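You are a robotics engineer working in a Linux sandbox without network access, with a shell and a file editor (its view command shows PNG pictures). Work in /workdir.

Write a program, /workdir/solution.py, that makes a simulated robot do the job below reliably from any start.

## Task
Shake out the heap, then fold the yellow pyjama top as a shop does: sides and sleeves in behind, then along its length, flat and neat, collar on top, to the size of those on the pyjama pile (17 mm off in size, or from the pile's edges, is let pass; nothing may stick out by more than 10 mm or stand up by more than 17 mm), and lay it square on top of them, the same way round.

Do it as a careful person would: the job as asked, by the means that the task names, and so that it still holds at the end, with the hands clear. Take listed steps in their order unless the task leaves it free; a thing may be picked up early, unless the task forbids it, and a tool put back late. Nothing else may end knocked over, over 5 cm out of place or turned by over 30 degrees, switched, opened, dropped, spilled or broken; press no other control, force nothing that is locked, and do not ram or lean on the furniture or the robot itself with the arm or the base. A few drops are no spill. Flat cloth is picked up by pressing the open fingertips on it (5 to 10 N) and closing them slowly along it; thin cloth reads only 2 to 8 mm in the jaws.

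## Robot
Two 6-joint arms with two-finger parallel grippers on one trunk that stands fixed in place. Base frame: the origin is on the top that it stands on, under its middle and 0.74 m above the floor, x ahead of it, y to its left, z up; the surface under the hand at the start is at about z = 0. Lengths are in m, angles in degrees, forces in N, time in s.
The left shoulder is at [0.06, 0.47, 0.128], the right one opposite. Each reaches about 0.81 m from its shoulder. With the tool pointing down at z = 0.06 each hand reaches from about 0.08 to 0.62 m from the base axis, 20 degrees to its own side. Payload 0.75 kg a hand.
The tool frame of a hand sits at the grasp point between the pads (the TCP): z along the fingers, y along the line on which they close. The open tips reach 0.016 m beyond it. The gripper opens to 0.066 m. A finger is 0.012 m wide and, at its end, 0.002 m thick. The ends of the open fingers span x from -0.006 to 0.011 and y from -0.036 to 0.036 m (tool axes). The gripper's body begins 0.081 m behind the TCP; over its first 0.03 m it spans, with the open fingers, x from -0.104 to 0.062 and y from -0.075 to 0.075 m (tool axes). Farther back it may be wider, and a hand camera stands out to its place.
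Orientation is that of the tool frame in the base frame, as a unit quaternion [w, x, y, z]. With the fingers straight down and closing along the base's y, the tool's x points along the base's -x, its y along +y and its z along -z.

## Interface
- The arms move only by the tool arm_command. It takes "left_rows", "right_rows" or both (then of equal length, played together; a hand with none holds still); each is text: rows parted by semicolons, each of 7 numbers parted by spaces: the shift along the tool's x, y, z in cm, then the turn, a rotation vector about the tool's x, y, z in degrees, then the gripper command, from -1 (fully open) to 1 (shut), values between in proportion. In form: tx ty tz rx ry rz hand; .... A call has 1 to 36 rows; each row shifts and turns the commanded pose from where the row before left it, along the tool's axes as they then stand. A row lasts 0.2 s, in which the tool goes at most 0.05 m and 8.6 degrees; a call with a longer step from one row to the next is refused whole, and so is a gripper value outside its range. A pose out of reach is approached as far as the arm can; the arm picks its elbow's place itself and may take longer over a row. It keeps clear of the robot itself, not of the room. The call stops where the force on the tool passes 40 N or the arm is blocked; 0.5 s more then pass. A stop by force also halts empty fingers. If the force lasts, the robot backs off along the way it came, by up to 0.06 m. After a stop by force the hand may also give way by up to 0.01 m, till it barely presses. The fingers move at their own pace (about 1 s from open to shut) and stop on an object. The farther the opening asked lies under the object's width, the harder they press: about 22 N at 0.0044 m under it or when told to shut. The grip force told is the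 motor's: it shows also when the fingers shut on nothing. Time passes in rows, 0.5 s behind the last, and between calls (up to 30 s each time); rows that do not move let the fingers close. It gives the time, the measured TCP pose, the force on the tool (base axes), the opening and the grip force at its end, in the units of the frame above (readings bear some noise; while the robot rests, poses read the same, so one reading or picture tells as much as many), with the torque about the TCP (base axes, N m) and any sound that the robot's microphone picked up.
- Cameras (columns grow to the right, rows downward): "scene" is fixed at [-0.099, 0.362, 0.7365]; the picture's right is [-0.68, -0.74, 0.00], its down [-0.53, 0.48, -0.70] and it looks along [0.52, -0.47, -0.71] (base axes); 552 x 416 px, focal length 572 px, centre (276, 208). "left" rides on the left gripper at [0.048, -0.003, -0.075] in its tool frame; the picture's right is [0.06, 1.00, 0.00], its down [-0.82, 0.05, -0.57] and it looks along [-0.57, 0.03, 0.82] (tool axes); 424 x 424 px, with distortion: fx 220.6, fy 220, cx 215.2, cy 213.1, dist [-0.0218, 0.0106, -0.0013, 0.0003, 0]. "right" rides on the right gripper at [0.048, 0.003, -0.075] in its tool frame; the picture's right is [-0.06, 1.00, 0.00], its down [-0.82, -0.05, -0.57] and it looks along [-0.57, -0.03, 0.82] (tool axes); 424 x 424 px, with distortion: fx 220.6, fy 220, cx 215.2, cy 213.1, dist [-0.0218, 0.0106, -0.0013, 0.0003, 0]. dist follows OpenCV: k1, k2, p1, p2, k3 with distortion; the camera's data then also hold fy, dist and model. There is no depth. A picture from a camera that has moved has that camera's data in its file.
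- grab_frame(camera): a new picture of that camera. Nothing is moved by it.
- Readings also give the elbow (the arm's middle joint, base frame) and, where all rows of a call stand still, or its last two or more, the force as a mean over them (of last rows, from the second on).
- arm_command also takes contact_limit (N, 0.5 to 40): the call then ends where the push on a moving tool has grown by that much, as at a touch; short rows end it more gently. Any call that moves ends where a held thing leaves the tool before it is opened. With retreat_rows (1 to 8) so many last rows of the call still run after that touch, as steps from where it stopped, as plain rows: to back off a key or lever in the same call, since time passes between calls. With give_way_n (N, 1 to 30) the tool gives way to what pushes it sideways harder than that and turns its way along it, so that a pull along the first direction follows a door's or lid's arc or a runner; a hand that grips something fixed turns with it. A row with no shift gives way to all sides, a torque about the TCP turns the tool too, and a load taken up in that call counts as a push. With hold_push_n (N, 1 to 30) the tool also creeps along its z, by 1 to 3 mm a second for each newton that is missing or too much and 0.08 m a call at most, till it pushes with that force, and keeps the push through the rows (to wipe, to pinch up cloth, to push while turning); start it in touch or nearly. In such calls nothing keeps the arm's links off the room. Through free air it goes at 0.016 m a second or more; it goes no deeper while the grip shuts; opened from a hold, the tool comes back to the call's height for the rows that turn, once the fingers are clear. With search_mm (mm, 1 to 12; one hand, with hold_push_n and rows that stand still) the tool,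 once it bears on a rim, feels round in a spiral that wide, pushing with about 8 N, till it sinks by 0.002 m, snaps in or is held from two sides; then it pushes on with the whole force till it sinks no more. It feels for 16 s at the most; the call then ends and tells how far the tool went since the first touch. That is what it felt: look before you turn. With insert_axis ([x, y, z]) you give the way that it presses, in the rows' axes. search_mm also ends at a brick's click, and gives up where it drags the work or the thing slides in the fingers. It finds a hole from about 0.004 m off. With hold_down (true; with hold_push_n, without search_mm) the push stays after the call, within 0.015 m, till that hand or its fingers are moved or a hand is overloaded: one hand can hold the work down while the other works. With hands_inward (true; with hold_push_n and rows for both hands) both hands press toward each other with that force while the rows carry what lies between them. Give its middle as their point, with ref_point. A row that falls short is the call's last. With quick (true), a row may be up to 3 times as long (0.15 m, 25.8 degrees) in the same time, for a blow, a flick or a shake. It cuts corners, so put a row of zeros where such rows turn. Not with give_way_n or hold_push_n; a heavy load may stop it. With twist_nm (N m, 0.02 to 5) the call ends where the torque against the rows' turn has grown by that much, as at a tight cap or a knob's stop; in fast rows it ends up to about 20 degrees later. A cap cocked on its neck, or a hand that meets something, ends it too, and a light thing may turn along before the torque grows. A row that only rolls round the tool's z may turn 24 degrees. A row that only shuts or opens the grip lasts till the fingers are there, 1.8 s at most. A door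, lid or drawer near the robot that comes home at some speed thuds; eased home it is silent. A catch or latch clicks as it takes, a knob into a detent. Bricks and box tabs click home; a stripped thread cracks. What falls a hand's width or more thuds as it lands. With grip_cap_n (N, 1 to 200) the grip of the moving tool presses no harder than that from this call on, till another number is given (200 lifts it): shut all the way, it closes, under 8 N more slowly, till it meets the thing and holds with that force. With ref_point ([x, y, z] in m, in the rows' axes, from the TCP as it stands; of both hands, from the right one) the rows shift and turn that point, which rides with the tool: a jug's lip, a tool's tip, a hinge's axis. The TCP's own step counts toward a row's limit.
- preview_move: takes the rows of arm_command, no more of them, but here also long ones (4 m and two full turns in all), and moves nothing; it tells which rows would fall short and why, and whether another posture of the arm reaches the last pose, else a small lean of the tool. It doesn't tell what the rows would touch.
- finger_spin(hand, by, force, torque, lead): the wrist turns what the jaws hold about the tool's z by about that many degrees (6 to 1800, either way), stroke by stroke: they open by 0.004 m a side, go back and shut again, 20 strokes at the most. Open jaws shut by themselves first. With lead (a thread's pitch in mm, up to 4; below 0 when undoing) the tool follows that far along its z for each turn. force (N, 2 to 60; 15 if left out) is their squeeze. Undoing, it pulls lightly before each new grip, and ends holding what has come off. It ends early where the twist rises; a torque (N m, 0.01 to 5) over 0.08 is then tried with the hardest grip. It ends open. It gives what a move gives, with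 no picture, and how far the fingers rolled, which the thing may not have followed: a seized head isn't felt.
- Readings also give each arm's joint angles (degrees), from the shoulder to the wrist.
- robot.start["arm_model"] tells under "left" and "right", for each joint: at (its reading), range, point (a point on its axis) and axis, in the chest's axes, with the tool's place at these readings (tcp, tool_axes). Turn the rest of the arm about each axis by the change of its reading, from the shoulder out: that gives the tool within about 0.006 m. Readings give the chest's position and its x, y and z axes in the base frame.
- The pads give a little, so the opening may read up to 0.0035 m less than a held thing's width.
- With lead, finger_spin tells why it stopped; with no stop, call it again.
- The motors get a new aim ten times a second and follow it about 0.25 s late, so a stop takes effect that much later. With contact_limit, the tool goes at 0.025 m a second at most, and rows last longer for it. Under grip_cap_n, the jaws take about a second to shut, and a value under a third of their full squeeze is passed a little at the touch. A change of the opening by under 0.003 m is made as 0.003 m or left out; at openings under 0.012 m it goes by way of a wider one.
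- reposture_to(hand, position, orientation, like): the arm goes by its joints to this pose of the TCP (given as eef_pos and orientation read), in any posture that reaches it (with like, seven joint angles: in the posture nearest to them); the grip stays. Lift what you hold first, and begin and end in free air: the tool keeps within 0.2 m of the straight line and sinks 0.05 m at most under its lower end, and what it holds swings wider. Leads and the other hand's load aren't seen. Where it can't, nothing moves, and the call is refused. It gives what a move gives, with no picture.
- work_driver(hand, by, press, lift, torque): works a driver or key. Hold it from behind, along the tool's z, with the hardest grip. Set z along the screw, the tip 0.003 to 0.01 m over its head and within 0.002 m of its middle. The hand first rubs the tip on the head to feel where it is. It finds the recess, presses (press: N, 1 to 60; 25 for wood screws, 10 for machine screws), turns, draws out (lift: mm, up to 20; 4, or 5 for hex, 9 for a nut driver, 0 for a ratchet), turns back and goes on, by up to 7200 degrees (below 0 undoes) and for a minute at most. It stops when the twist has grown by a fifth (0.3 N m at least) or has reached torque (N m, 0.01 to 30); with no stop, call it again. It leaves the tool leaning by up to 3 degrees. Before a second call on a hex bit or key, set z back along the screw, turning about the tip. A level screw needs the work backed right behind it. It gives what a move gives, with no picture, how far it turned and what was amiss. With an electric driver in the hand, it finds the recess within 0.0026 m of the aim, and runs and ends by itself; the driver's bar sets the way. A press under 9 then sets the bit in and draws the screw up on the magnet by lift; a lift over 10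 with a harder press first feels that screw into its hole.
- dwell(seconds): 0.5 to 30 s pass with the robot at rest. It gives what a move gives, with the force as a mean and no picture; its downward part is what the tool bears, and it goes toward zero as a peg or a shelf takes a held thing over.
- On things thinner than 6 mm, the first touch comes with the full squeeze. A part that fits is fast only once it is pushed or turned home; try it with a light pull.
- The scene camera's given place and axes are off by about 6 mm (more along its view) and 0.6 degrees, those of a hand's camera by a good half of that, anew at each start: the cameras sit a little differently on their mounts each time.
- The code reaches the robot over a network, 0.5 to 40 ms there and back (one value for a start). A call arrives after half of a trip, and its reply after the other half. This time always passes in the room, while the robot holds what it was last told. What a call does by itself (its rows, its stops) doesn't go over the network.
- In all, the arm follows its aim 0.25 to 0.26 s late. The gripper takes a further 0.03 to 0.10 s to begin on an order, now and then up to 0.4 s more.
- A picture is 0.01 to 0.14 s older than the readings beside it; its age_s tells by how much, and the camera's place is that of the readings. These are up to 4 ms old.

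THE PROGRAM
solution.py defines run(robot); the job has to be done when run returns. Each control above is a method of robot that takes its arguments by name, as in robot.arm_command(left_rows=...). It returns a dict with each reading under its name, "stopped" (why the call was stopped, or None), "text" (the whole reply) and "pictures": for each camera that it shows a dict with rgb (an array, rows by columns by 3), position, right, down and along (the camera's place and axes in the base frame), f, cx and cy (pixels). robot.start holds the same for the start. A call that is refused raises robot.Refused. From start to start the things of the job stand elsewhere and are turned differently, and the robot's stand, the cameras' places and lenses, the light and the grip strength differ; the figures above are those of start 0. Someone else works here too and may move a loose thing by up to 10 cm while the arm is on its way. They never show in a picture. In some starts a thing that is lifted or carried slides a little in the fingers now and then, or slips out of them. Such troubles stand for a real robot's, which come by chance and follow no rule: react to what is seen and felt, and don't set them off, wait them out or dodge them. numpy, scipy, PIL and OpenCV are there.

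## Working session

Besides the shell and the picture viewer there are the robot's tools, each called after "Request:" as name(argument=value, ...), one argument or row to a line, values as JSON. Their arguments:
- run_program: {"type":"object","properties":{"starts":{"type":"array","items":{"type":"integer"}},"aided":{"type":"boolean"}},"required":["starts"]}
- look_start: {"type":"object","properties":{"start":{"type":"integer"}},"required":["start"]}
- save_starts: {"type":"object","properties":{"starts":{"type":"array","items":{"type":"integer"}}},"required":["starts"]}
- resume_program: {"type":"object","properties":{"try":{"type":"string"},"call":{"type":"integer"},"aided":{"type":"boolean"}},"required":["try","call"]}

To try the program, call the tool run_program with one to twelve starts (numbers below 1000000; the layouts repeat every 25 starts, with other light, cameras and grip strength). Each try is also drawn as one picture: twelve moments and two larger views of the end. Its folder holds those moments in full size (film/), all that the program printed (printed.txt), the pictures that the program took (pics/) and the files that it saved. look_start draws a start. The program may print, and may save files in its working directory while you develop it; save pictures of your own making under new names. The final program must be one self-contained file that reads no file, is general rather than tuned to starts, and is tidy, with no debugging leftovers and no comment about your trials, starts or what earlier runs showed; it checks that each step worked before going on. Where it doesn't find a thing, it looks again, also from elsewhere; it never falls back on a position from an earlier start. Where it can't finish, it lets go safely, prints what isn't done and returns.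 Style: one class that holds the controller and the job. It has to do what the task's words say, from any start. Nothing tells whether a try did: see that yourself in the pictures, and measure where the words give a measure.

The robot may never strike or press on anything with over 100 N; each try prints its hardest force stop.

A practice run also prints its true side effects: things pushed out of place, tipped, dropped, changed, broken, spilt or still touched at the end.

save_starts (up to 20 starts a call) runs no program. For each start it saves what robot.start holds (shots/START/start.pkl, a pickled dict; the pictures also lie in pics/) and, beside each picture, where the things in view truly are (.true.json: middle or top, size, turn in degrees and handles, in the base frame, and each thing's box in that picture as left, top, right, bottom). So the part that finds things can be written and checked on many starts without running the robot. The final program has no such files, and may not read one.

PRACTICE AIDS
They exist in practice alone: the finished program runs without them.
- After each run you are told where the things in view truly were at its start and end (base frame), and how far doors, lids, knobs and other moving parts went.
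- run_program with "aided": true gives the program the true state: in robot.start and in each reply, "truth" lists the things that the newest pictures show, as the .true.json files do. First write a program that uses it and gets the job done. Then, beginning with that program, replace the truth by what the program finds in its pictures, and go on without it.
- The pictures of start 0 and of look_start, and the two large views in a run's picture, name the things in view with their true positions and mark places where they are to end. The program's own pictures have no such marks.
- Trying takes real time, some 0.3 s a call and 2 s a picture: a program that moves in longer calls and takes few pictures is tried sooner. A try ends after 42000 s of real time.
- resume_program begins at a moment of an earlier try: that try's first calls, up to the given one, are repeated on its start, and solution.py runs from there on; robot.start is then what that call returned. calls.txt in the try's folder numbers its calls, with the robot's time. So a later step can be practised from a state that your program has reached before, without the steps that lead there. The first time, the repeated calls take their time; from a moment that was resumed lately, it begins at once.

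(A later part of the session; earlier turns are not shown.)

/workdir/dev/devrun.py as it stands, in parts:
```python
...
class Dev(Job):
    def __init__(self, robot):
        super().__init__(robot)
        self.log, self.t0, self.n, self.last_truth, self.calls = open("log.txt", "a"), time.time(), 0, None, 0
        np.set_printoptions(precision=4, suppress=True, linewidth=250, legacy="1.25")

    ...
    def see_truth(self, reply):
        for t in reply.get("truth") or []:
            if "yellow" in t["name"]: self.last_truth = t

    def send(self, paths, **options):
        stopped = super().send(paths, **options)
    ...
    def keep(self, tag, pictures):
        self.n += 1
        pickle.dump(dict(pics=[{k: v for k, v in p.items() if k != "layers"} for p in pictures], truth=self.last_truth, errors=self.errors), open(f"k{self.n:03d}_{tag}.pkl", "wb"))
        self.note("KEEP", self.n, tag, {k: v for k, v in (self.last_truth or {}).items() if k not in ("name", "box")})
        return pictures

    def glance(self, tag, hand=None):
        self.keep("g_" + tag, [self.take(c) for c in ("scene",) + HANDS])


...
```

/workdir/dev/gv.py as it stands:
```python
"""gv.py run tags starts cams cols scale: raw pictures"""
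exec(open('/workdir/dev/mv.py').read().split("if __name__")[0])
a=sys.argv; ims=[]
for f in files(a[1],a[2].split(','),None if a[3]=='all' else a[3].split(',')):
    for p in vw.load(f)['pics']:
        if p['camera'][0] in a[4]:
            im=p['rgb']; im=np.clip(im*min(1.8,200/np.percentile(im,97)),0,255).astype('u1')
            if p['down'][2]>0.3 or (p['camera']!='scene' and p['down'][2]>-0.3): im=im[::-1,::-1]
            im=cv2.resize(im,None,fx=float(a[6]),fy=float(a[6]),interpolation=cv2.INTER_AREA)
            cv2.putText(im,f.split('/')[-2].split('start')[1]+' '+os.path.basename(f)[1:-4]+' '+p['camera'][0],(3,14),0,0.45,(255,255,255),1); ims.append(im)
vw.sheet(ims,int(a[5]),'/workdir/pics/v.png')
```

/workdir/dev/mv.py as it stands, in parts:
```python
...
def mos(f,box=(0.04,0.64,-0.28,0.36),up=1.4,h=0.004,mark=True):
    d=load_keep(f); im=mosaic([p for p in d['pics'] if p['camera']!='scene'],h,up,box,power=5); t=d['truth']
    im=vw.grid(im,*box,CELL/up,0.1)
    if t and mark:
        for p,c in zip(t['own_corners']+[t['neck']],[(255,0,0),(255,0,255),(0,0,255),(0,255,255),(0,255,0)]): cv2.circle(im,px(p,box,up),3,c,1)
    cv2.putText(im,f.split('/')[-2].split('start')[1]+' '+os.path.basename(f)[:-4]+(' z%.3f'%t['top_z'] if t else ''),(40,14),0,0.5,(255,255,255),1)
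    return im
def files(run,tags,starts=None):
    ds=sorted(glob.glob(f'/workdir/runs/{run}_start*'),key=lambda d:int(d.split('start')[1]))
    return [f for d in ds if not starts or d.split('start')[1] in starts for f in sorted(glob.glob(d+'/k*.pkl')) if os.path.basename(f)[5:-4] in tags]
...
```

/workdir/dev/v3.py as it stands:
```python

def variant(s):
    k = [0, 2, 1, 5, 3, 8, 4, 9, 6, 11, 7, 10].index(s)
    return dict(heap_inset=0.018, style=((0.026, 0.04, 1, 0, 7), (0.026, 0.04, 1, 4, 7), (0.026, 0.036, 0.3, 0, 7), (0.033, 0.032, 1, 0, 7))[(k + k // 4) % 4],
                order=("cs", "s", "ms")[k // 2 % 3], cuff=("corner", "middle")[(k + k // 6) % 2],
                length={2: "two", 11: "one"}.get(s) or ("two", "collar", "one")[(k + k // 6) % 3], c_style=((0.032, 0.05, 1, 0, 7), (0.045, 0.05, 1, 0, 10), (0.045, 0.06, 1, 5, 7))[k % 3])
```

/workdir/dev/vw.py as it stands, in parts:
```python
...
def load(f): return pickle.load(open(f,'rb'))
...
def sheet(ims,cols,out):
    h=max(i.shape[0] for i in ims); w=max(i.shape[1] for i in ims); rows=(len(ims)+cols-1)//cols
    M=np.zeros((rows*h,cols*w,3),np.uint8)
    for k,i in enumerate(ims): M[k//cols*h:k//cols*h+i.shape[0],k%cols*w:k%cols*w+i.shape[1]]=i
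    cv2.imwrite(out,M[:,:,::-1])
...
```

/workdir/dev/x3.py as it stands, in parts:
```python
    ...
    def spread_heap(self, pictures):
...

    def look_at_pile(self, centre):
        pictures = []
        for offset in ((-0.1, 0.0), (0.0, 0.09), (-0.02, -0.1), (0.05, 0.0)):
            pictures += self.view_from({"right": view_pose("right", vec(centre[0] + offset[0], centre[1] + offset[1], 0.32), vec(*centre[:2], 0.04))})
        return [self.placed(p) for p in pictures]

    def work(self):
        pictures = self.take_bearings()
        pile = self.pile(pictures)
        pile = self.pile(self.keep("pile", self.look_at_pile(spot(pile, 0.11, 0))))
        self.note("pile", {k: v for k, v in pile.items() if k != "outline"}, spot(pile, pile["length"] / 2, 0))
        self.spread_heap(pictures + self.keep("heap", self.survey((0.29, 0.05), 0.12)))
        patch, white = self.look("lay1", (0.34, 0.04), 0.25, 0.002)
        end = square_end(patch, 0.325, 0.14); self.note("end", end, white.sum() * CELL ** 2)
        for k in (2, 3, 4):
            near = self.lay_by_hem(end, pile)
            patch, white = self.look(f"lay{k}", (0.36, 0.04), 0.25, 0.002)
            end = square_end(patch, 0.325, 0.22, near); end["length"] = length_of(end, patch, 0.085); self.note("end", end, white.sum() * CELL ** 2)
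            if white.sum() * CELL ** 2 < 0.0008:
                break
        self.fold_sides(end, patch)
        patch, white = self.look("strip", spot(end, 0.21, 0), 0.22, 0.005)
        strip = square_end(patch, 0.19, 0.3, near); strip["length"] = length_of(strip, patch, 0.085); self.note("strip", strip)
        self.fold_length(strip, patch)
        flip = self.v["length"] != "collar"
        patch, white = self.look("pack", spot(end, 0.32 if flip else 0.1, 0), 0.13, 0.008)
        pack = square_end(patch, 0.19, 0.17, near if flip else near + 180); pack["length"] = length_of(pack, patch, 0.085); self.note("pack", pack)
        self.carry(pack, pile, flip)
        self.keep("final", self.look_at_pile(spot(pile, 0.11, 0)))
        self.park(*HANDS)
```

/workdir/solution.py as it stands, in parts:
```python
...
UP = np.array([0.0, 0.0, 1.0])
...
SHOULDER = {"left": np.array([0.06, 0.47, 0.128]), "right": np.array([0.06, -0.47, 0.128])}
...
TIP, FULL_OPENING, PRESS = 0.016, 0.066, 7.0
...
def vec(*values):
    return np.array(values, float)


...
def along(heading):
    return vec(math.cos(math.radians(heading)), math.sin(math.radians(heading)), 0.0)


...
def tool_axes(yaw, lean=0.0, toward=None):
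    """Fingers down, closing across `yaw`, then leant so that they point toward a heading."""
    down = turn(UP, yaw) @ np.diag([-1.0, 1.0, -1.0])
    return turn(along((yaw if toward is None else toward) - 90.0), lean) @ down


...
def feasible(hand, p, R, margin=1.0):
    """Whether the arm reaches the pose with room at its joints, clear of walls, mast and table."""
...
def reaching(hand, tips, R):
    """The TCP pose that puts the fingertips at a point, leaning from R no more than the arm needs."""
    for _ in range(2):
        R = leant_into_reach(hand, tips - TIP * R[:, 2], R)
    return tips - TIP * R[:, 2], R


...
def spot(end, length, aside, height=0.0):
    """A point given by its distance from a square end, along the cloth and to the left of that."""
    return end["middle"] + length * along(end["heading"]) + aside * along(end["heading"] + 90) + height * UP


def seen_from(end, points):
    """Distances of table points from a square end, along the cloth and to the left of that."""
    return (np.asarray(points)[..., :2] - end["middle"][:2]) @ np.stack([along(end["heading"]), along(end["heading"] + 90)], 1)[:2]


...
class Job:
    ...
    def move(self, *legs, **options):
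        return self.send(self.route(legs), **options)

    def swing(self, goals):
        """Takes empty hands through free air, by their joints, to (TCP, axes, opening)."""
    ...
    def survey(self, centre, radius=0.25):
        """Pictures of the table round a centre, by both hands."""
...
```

View /workdir/pics/v.png

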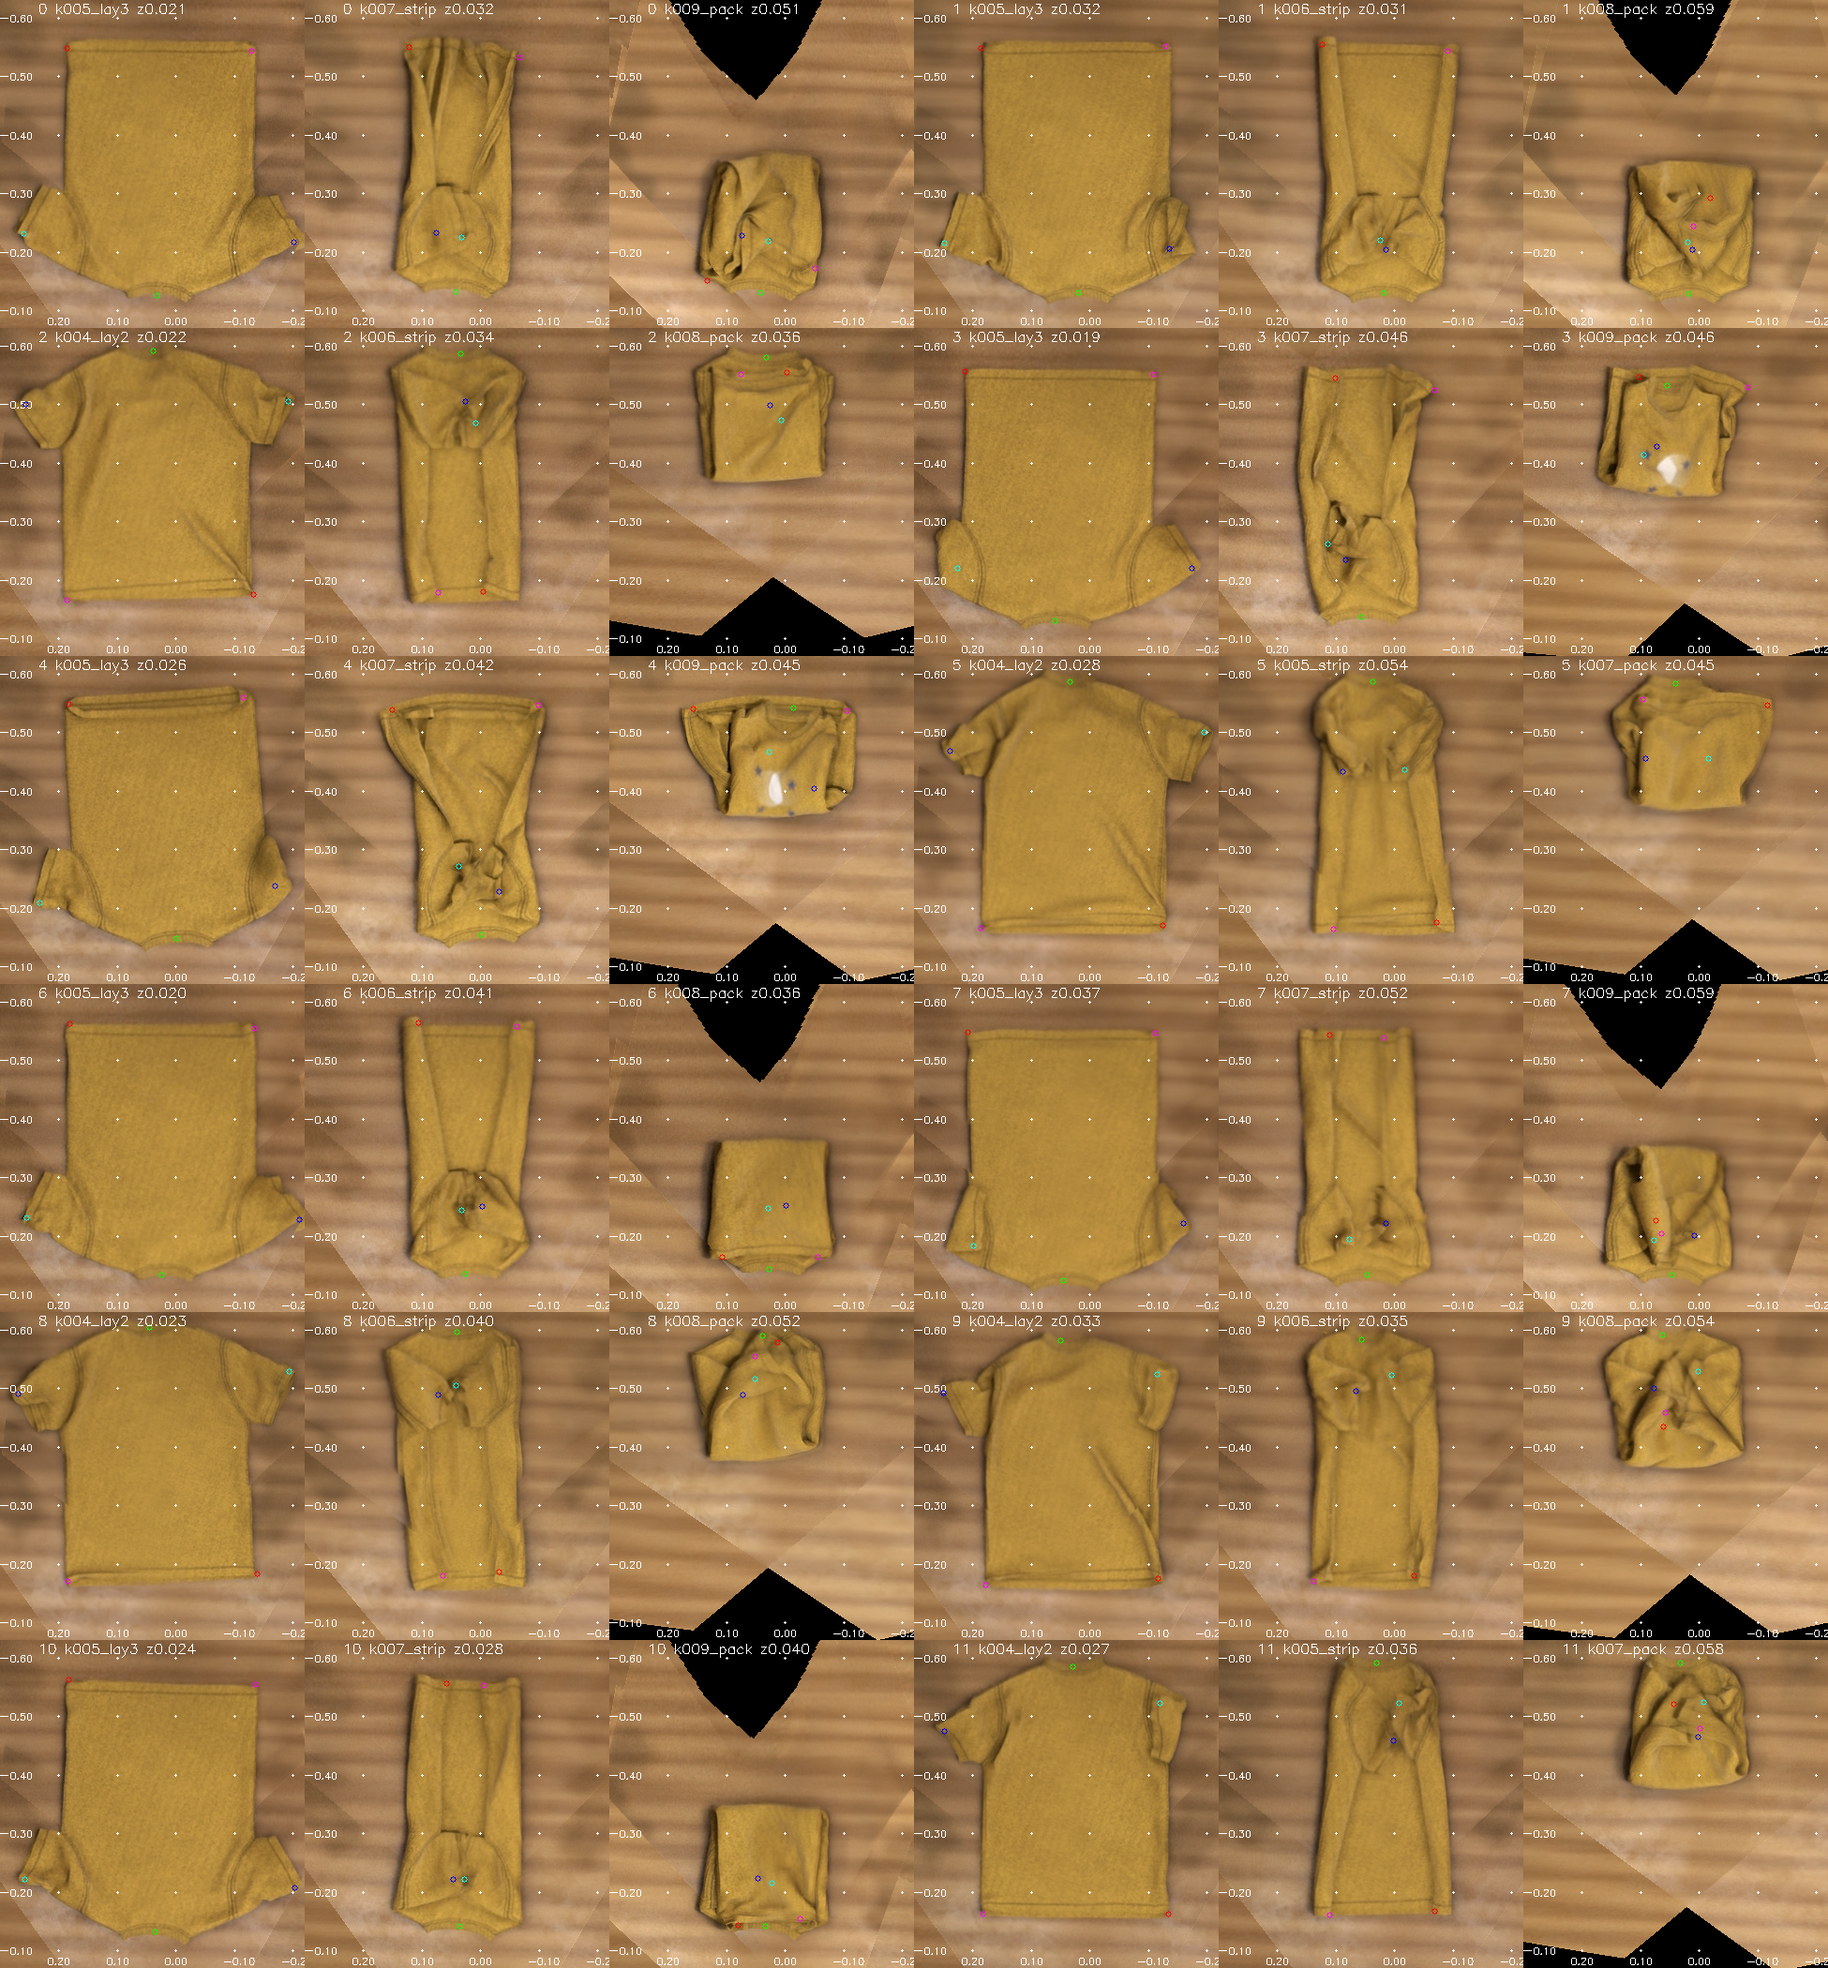

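```bash
cd /workdir; python3 - <<'E'
exec(open('/workdir/dev/mv.py').read().split("if __name__")[0])
ims=[]
for s in (2,6,10):
    for tag,cam in (('g_pack_up','s'),('g_pack_over','s'),('g_pack_over','l'),('g_pack_down','s')):
        p=[p for p in vw.load(files('011',[tag],[str(s)])[0])['pics'] if p['camera'][0]==cam][0]
        im=p['rgb']; im=np.clip(im*min(1.8,200/np.percentile(im,97)),0,255).astype('u1')
        if cam!='s': im=im[::-1,::-1]
        ims.append(cv2.resize(im,None,fx=.8,fy=.8,interpolation=cv2.INTER_AREA))
    f=files('011',['final'],[str(s)])[0]; c=vw.load(f)['truth']['centre']
    ims.append(mos(f,(c[0]-.17,c[0]+.17,c[1]-.17,c[1]+.17),2.0,0.06))
vw.sheet(ims,5,'/workdir/pics/v.png')
E
```

```text
(no output)
```

View /workdir/pics/v.png

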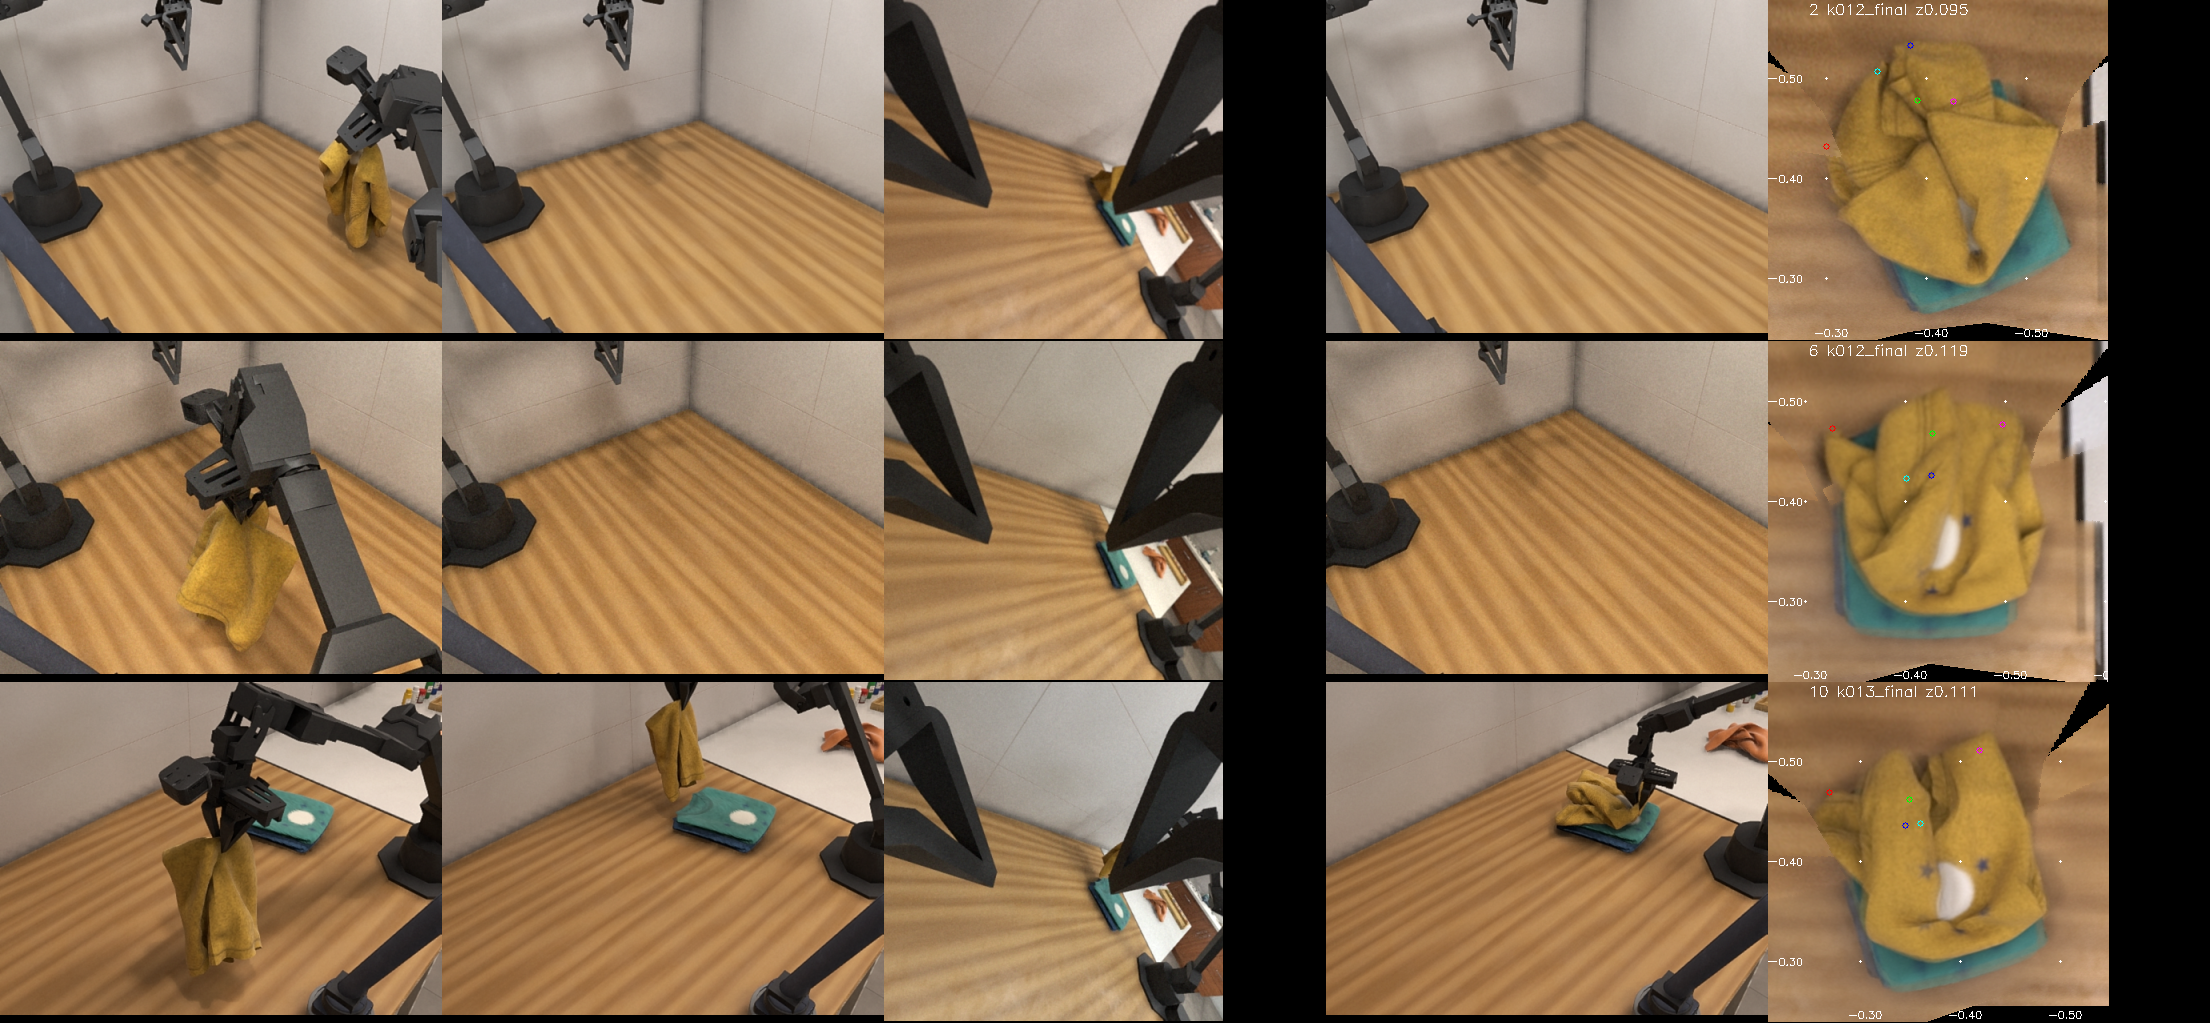

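```bash
cd /workdir
python3 dev/mv.py 011 corners all 4 1.5 "(0.09,0.62,-0.24,0.32)"
```

```text
(no output)
```

View /workdir/pics/v.png

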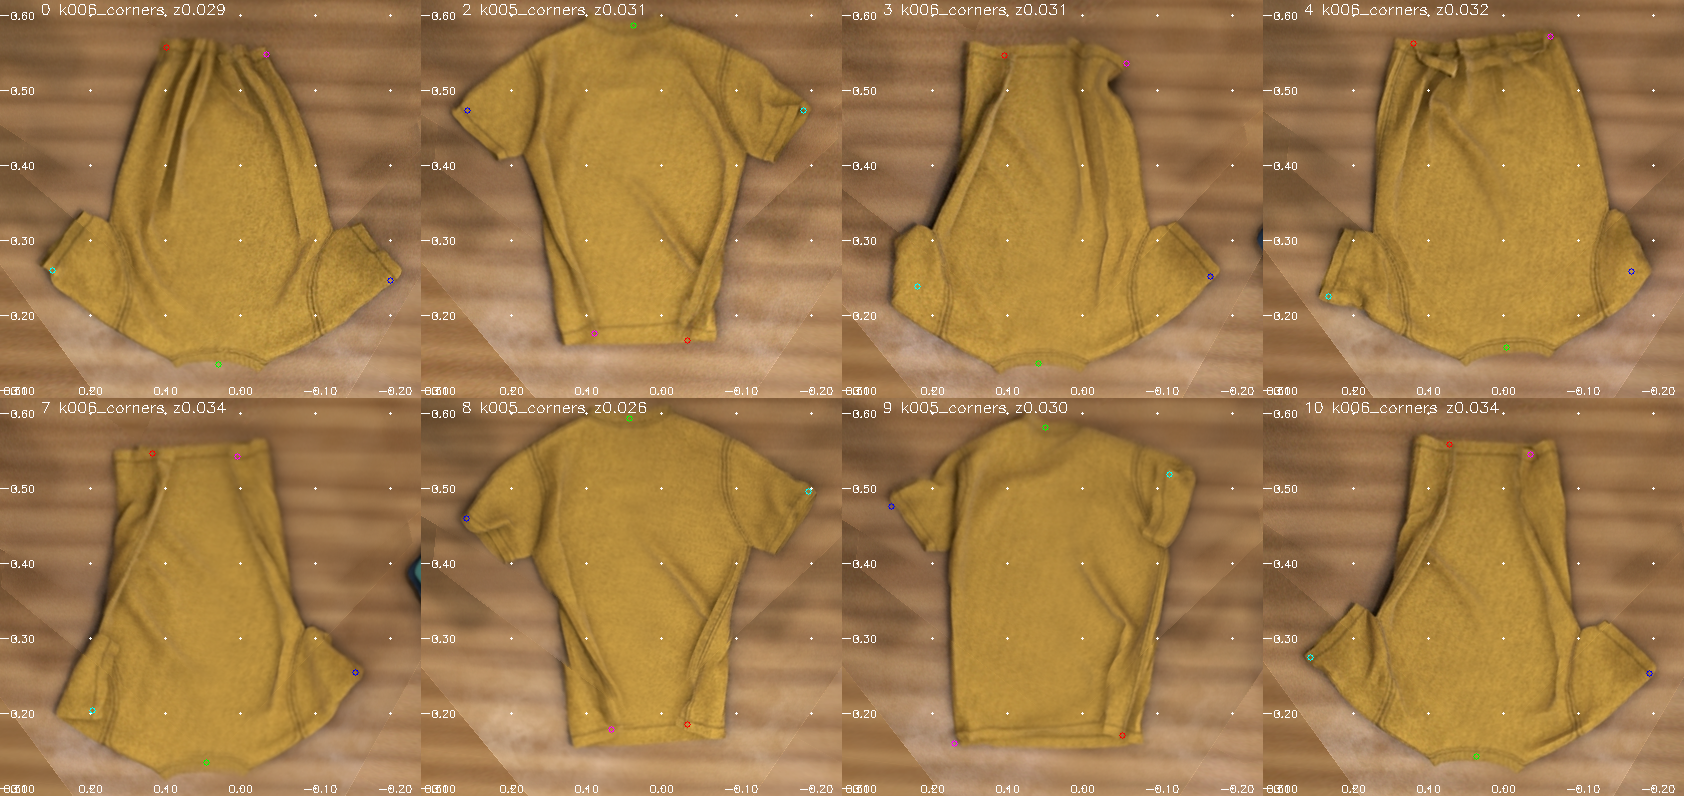

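```bash
cd /workdir; python3 - <<'E'
s=open('dev/x3.py').read()
a=s.index("    def look_at_pile(")
new='''    def push(self, pile, heading, distance):
        """Slides the pile square to one of its edges, with the two open fingertips against that edge."""
        way = along(heading)
        half = (0.229 if abs(way @ along(pile["heading"])) > 0.7 else 0.189) / 2
        edge = spot(pile, pile["length"] / 2, 0, 0.009) - (half + 0.008) * way
        start, goal = edge - 0.028 * way, edge + distance * way
        options = [tool_axes(yaw, lean, heading) for lean in (15, 20, 10, 25, 30, 5, 35, 0, 40) for yaw in (heading, heading + 180)]
        R = next((R for R in options if all(feasible("right", p - TIP * R[:, 2], R) for p in np.linspace(start, goal, 5))), None)
        if R is None:
            raise RuntimeError("the hand cannot get behind the pile")
        self.swing({"right": (*reaching("right", start + 0.13 * UP, R), FULL_OPENING)})
        self.move({"right": (start + 0.02 * UP, R, FULL_OPENING)}, {"rows": 2, "right": (start, R, FULL_OPENING)})
        self.move({"pace": 0.012, "right": (goal, R, FULL_OPENING)})
        self.glance("pushed")
        self.move({"right": (goal - 0.025 * way + 0.01 * UP, R, FULL_OPENING)}, {"right": (goal - 0.03 * way + 0.13 * UP, R, FULL_OPENING)})

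    def shifts_into_reach(self, pile, cloth):
        """How far to slide the pile, along and across itself, for both hands to reach it, short of the cloth."""
        options = []
        for ahead, aside in itertools.product(np.arange(-0.2, 0.21, 0.02), np.arange(0.0, 0.42, 0.01)):
            there = dict(pile, middle=spot(pile, ahead, aside))
            first, last = (spot(there, length, 0.075) for length in (0.24, 0.025))
            beside = seen_from(there, cloth) - (0.115, 0)
            room = np.hypot(*np.maximum(0, np.abs(beside) - (0.115, 0.095)).T).min()
            if room > 0.03 and last[0] > 0.17 and spot(there, 0.025, -0.075)[0] > 0.17 and there["middle"][1] < cloth[:, 1].min():
                reach = max(np.linalg.norm((p - SHOULDER["left"])[:2]) for p in (first, last))
                options.append((10 * max(0, reach - 0.70) + 0.2 * (abs(ahead) > 0.01) + abs(ahead) + 0.5 * aside, ahead, aside, reach))
        self.note("shift", min(options))
        return min(options)[1:3]

    def slide_pile(self, pile, shifts):
        for angle, distance in shifts:
            if abs(distance) > 0.012:
                self.push(pile, pile["heading"] + angle + 180 * (distance < 0), abs(distance))
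                pile = dict(pile, middle=pile["middle"] + distance * along(pile["heading"] + angle))
        return pile

'''
open('dev/push.py','w').write(new)
t=s[:a]+new+s[a:s.index("        self.spread_heap(pictures +")]+'''        home = pile
        ahead, aside = self.shifts_into_reach(pile, np.array([(x, -0.07) for x in np.linspace(0.13, 0.4, 20)]))
        pile = self.slide_pile(pile, [(90, aside), (0, ahead)]); self.note("expected", spot(pile, 0.11, 0))
        pile = self.pile(self.keep("pile", self.survey(spot(pile, 0.11, 0), 0.13)))
        self.note("pile", {k: v for k, v in pile.items() if k != "outline"}, spot(pile, pile["length"] / 2, 0))
        ahead, aside = seen_from(pile, home["middle"])
        pile = self.slide_pile(pile, [(0, ahead), (90, aside)])
        pile = self.pile(self.keep("pile", self.look_at_pile(spot(pile, 0.11, 0))))
        self.note("pile", {k: v for k, v in pile.items() if k != "outline"}, spot(pile, pile["length"] / 2, 0))


'''
open('dev/xp.py','w').write(t)
s=open('dev/devrun.py').read()
s=s.replace('''            if "yellow" in t["name"]: self.last_truth = t
''','''            if "yellow" in t["name"]: self.last_truth = t
            elif "folded" in t["name"]: self.piles[t["centre"][2] > 0.02] = (t["centre"], t["yaw"])
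''').replace("        np.set_printoptions","        self.piles = {}\n        np.set_printoptions").replace('''truth=self.last_truth, errors''','''truth=self.last_truth, piles=self.piles, errors''').replace('''if k not in ("name", "box")})''','''if k not in ("name", "box")}, "PILES", self.piles)''')
open('dev/devrun.py','w').write(s)
E
dev/mk xp.py devrun.py v3.py; python3 - <<'E'
import json,glob,numpy as np
exec(open('/workdir/solution.py').read())
class J(Job):
    def __init__(s): pass
    def note(s,*a): s.last=a
j=J()
for n in range(25):
    P=[t for f in glob.glob(f'/workdir/shots/{n}/pics/*.true.json') for t in json.load(open(f))['things'] if 'folded' in t['name'] and t['centre'][2]>0.025]
    if not P: print(n,'unseen'); continue
    t=P[0]; h=t['yaw']+90; pile=dict(middle=vec(*t['centre'][:2],0)-0.1145*along(h),heading=h,length=0.229)
    a,b=j.shifts_into_reach(pile,np.array([(x,-0.035) for x in np.linspace(0.13,0.36,20)]))
    print(n,t['centre'][:2],h,round(a,2),round(b,2),round(j.last[1][3],3),spot(pile,a+.1145,b).round(2)[:2],end=' | ' if n%2==0 else '\n')
E
```

```text
0 [0.374, -0.37] 2.0 -0.0 0.21 0.698 [ 0.37 -0.16] | 1 [0.317, -0.428] 15.0 -0.0 0.15 0.723 [ 0.28 -0.28]
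2 [0.385, -0.43] 21.0 -0.0 0.19 0.7 [ 0.32 -0.25] | 3 [0.266, -0.358] 31.0 0.08 0.09 0.701 [ 0.29 -0.24]
4 [0.457, -0.412] -27.0 -0.2 0.13 0.789 [ 0.34 -0.21] | 5 [0.359, -0.411] 13.0 -0.0 0.19 0.696 [ 0.32 -0.23]
6 [0.373, -0.425] 0.0 -0.0 0.26 0.711 [ 0.37 -0.16] | 7 [0.347, -0.354] 29.0 -0.0 0.12 0.706 [ 0.29 -0.25]
8 [0.44, -0.411] 1.0 -0.08 0.25 0.696 [ 0.36 -0.16] | 9 [0.285, -0.353] -2.0 -0.0 0.16 0.693 [ 0.29 -0.19]
10 [0.398, -0.376] 15.0 -0.0 0.17 0.7 [ 0.35 -0.21] | 11 [0.462, -0.45] 3.0 -0.08 0.29 0.7 [ 0.37 -0.16]
12 [0.358, -0.369] -15.0 -0.12 0.15 0.72 [ 0.28 -0.19] | 13 [0.468, -0.336] 32.0 -0.0 0.15 0.696 [ 0.39 -0.21]
14 [0.287, -0.399] 20.0 0.06 0.13 0.698 [ 0.3  -0.26] | 15 [0.39, -0.343] -14.0 -0.14 0.12 0.719 [ 0.28 -0.19]
16 [0.382, -0.382] -16.0 -0.14 0.16 0.725 [ 0.29 -0.19] | 17 [0.294, -0.362] -13.0 -0.0 0.18 0.738 [ 0.33 -0.19]
18 [0.442, -0.394] -12.0 -0.2 0.17 0.707 [ 0.28 -0.19] | 19 [0.421, -0.375] -17.0 -0.18 0.13 0.733 [ 0.29 -0.2 ]
20 [0.455, -0.344] -28.0 -0.2 0.05 0.773 [ 0.3  -0.21] | 21 [0.451, -0.42] 34.0 -0.0 0.24 0.693 [ 0.32 -0.22]
22 [0.453, -0.348] -7.0 -0.18 0.15 0.693 [ 0.29 -0.18] | 23 [0.455, -0.416] -23.0 -0.2 0.15 0.771 [ 0.33 -0.2 ]
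24 [0.406, -0.387] 19.0 -0.0 0.17 0.7 [ 0.35 -0.23] | 
```

Request:
run_program(
  starts=[3,4,11],
  aided=true,
)

```text
start 3: the program ran to its end; ended at 105 s after 102 calls; force stops 0; side effects: pj pile was pushed out of place; picture: runs/012_start3/film.png
truly, at the start (base frame, m): yellow pyjama top middle [0.288, 0.057, 0.032], its own corners (two of the hem, then the upper outer ends) [[0.209, 0.053, 0.001], [0.281, 0.062, 0.001], [0.337, -0.041, 0.001], [0.233, 0.134, 0.001]], the middle of its top edge [0.372, 0.035, 0.005], 20% lying open; folded pyjama top middle [0.266, -0.358, 0.031], turned -59.0 degrees; folded pyjama top middle [0.271, -0.353, 0.01], turned -61.0 degrees
truly, at the end (base frame, m): yellow pyjama top middle [0.288, 0.057, 0.032], its own corners (two of the hem, then the upper outer ends) [[0.209, 0.053, 0.001], [0.281, 0.062, 0.001], [0.337, -0.041, 0.001], [0.233, 0.134, 0.001]], the middle of its top edge [0.372, 0.035, 0.005], 20% lying open; folded pyjama top middle [0.223, -0.296, 0.031], turned -55.0 degrees; folded pyjama top middle [0.234, -0.298, 0.01], turned -57.0 degrees
3 real 101

start 4: the program ran to its end; ended at 116 s after 109 calls; force stops 0; side effects: none; picture: runs/012_start4/film.png
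truly, at the start (base frame, m): yellow pyjama top middle [0.288, 0.057, 0.032], its own corners (two of the hem, then the upper outer ends) [[0.209, 0.053, 0.001], [0.281, 0.062, 0.001], [0.337, -0.041, 0.001], [0.233, 0.134, 0.001]], the middle of its top edge [0.372, 0.035, 0.005], 20% lying open; folded pyjama top middle [0.457, -0.412, 0.031], turned -117.0 degrees; folded pyjama top middle [0.466, -0.408, 0.01], turned -119.0 degrees
truly, at the end (base frame, m): yellow pyjama top middle [0.288, 0.057, 0.032], its own corners (two of the hem, then the upper outer ends) [[0.209, 0.053, 0.001], [0.281, 0.062, 0.001], [0.337, -0.041, 0.001], [0.233, 0.134, 0.001]], the middle of its top edge [0.372, 0.035, 0.005], 20% lying open; folded pyjama top middle [0.449, -0.394, 0.031], turned -119.0 degrees; folded pyjama top middle [0.45, -0.389, 0.01], turned -119.0 degrees
4 real 120

start 11: the program ran to its end; ended at 78 s after 71 calls; force stops 0; side effects: pj pile was pushed out of place; picture: runs/012_start11/film.png
truly, at the start (base frame, m): yellow pyjama top middle [0.282, 0.039, 0.032], its own corners (two of the hem, then the upper outer ends) [[0.361, 0.044, 0.001], [0.289, 0.035, 0.001], [0.233, 0.137, 0.001], [0.337, -0.038, 0.001]], the middle of its top edge [0.198, 0.061, 0.005], 20% lying open; folded pyjama top middle [0.462, -0.45, 0.031], turned -87.0 degrees; folded pyjama top middle [0.473, -0.445, 0.01], turned -90.0 degrees
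truly, at the end (base frame, m): yellow pyjama top middle [0.282, 0.039, 0.032], its own corners (two of the hem, then the upper outer ends) [[0.361, 0.044, 0.001], [0.289, 0.035, 0.001], [0.233, 0.137, 0.001], [0.337, -0.038, 0.001]], the middle of its top edge [0.198, 0.061, 0.005], 20% lying open; folded pyjama top middle [0.442, -0.205, 0.031], turned -85.0 degrees; folded pyjama top middle [0.453, -0.204, 0.01], turned -85.0 degrees
failed the hand cannot get behind the pile
11 real 80
```

```bash
cd /workdir; for s in 3 4 11; do echo == $s; grep -E "shift|pushed|expected|\] pile " runs/012_start$s/log.txt | sed -E "s/\{'centre.*PILES//; s/^\[[^]]*\] //" | cut -c1-170; done; grep -B2 "pushed" runs/012_start3/log.txt | grep " r \[" | cut -c1-110; python3 dev/gv.py 012 g_pushed 3,4 s 4 0.8
```

```text
== 3
pile {'middle': array([ 0.1717, -0.4169,  0.    ]), 'heading': 31.761758727836423, 'width': 0.17536227096209486, 'fit': 0.970699, 'length': 0.21645548876102466} [ 0.2638 
shift (0.41973995738655856, 0.07999999999999985, 0.08, 0.7099739957386558)
KEEP 2 g_pushed  {True: ([0.223, -0.296, 0.031], -55.0), False: ([0.234, -0.298, 0.01], -57.0)}
KEEP 3 g_pushed  {True: ([0.223, -0.296, 0.031], -55.0), False: ([0.234, -0.298, 0.01], -57.0)}
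expected [ 0.2912 -0.2489  0.    ]
pile {'middle': array([ 0.1315, -0.361 ,  0.    ]), 'heading': 34.307625122772095, 'width': 0.1795483284400042, 'fit': 0.9451006, 'length': 0.2239132117041804} [ 0.224  -
KEEP 5 g_pushed  {True: ([0.223, -0.296, 0.031], -55.0), False: ([0.234, -0.298, 0.01], -57.0)}
pile {'middle': array([ 0.132 , -0.3612,  0.    ]), 'heading': 34.848202320218434, 'width': 0.1741067933441495, 'fit': 0.9805287, 'length': 0.2156865504169695} [ 0.2205 -
== 4
pile {'middle': array([ 0.3546, -0.3622,  0.    ]), 'heading': -26.11675623119544, 'width': 0.17603101929743994, 'fit': 0.96784437, 'length': 0.21647420470113804} [ 0.451
shift (1.5374868167429423, -0.2, 0.09, 0.8092486816742942)
KEEP 2 g_pushed  {True: ([0.495, -0.338, 0.031], -114.0), False: ([0.502, -0.342, 0.01], -115.0)}
KEEP 3 g_pushed  {True: ([0.311, -0.24, 0.031], -117.0), False: ([0.318, -0.245, 0.01], -117.0)}
expected [ 0.3134 -0.2418  0.    ]
pile {'middle': array([ 0.2054, -0.1911,  0.    ]), 'heading': -25.779916191260384, 'width': 0.18182519317935647, 'fit': 0.9584503, 'length': 0.21941005029940272} [ 0.304
KEEP 5 g_pushed  {True: ([0.484, -0.33, 0.031], -118.0), False: ([0.482, -0.329, 0.01], -117.0)}
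KEEP 6 g_pushed  {True: ([0.45, -0.394, 0.031], -119.0), False: ([0.451, -0.389, 0.01], -119.0)}
pile {'middle': array([ 0.3475, -0.3411,  0.    ]), 'heading': -27.97470903973226, 'width': 0.17494685628839085, 'fit': 0.96642774, 'length': 0.21720825298781063} [ 0.443
== 11
pile {'middle': array([ 0.3529, -0.4543,  0.    ]), 'heading': 2.7439470758681637, 'width': 0.17813942465279584, 'fit': 0.97864556, 'length': 0.216821569178858} [ 0.4612 
shift (0.48500000000000004, -0.16000000000000003, 0.25, 0.6947799458852503)
KEEP 2 g_pushed  {True: ([0.442, -0.205, 0.031], -85.0), False: ([0.453, -0.204, 0.01], -85.0)}
    pile = self.slide_pile(pile, [(90, aside), (0, ahead)]); self.note("expected", spot(pile, 0.11, 0))
[71.3 70 #66]    5  r [ 0.336 -0.471  0.013] e[3. 0. 4.] F[1.0, -0.1, 1.3] g0.0659 
[73.8 74 #67]    10  r [ 0.276 -0.381  0.007] e[ 1. -2. -2.] F[4.2, -0.3, -1.5] g0.0659 
[79.2 79 #73]    5  r [ 0.095 -0.372  0.119] e[ -0.   1. 109.] F[0.8, 1.6, 2.4] g0.0659 
[81.7 81 #74]    10  r [ 0.183 -0.318  0.115] e[ -4.  -1. 105.] F[-2.6, -1.8, -1.8] g0.0659 
[93.6 92 #89]    5  r [ 0.143 -0.192  0.094] e[-8. -1. 85.] F[-0.1, 0.3, 2.0] g0.0659 
[95.9 93 #90]    9  r [ 0.197 -0.272  0.093] e[-8.  0. 83.] F[0.8, 3.3, -0.6] g0.0659 
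```

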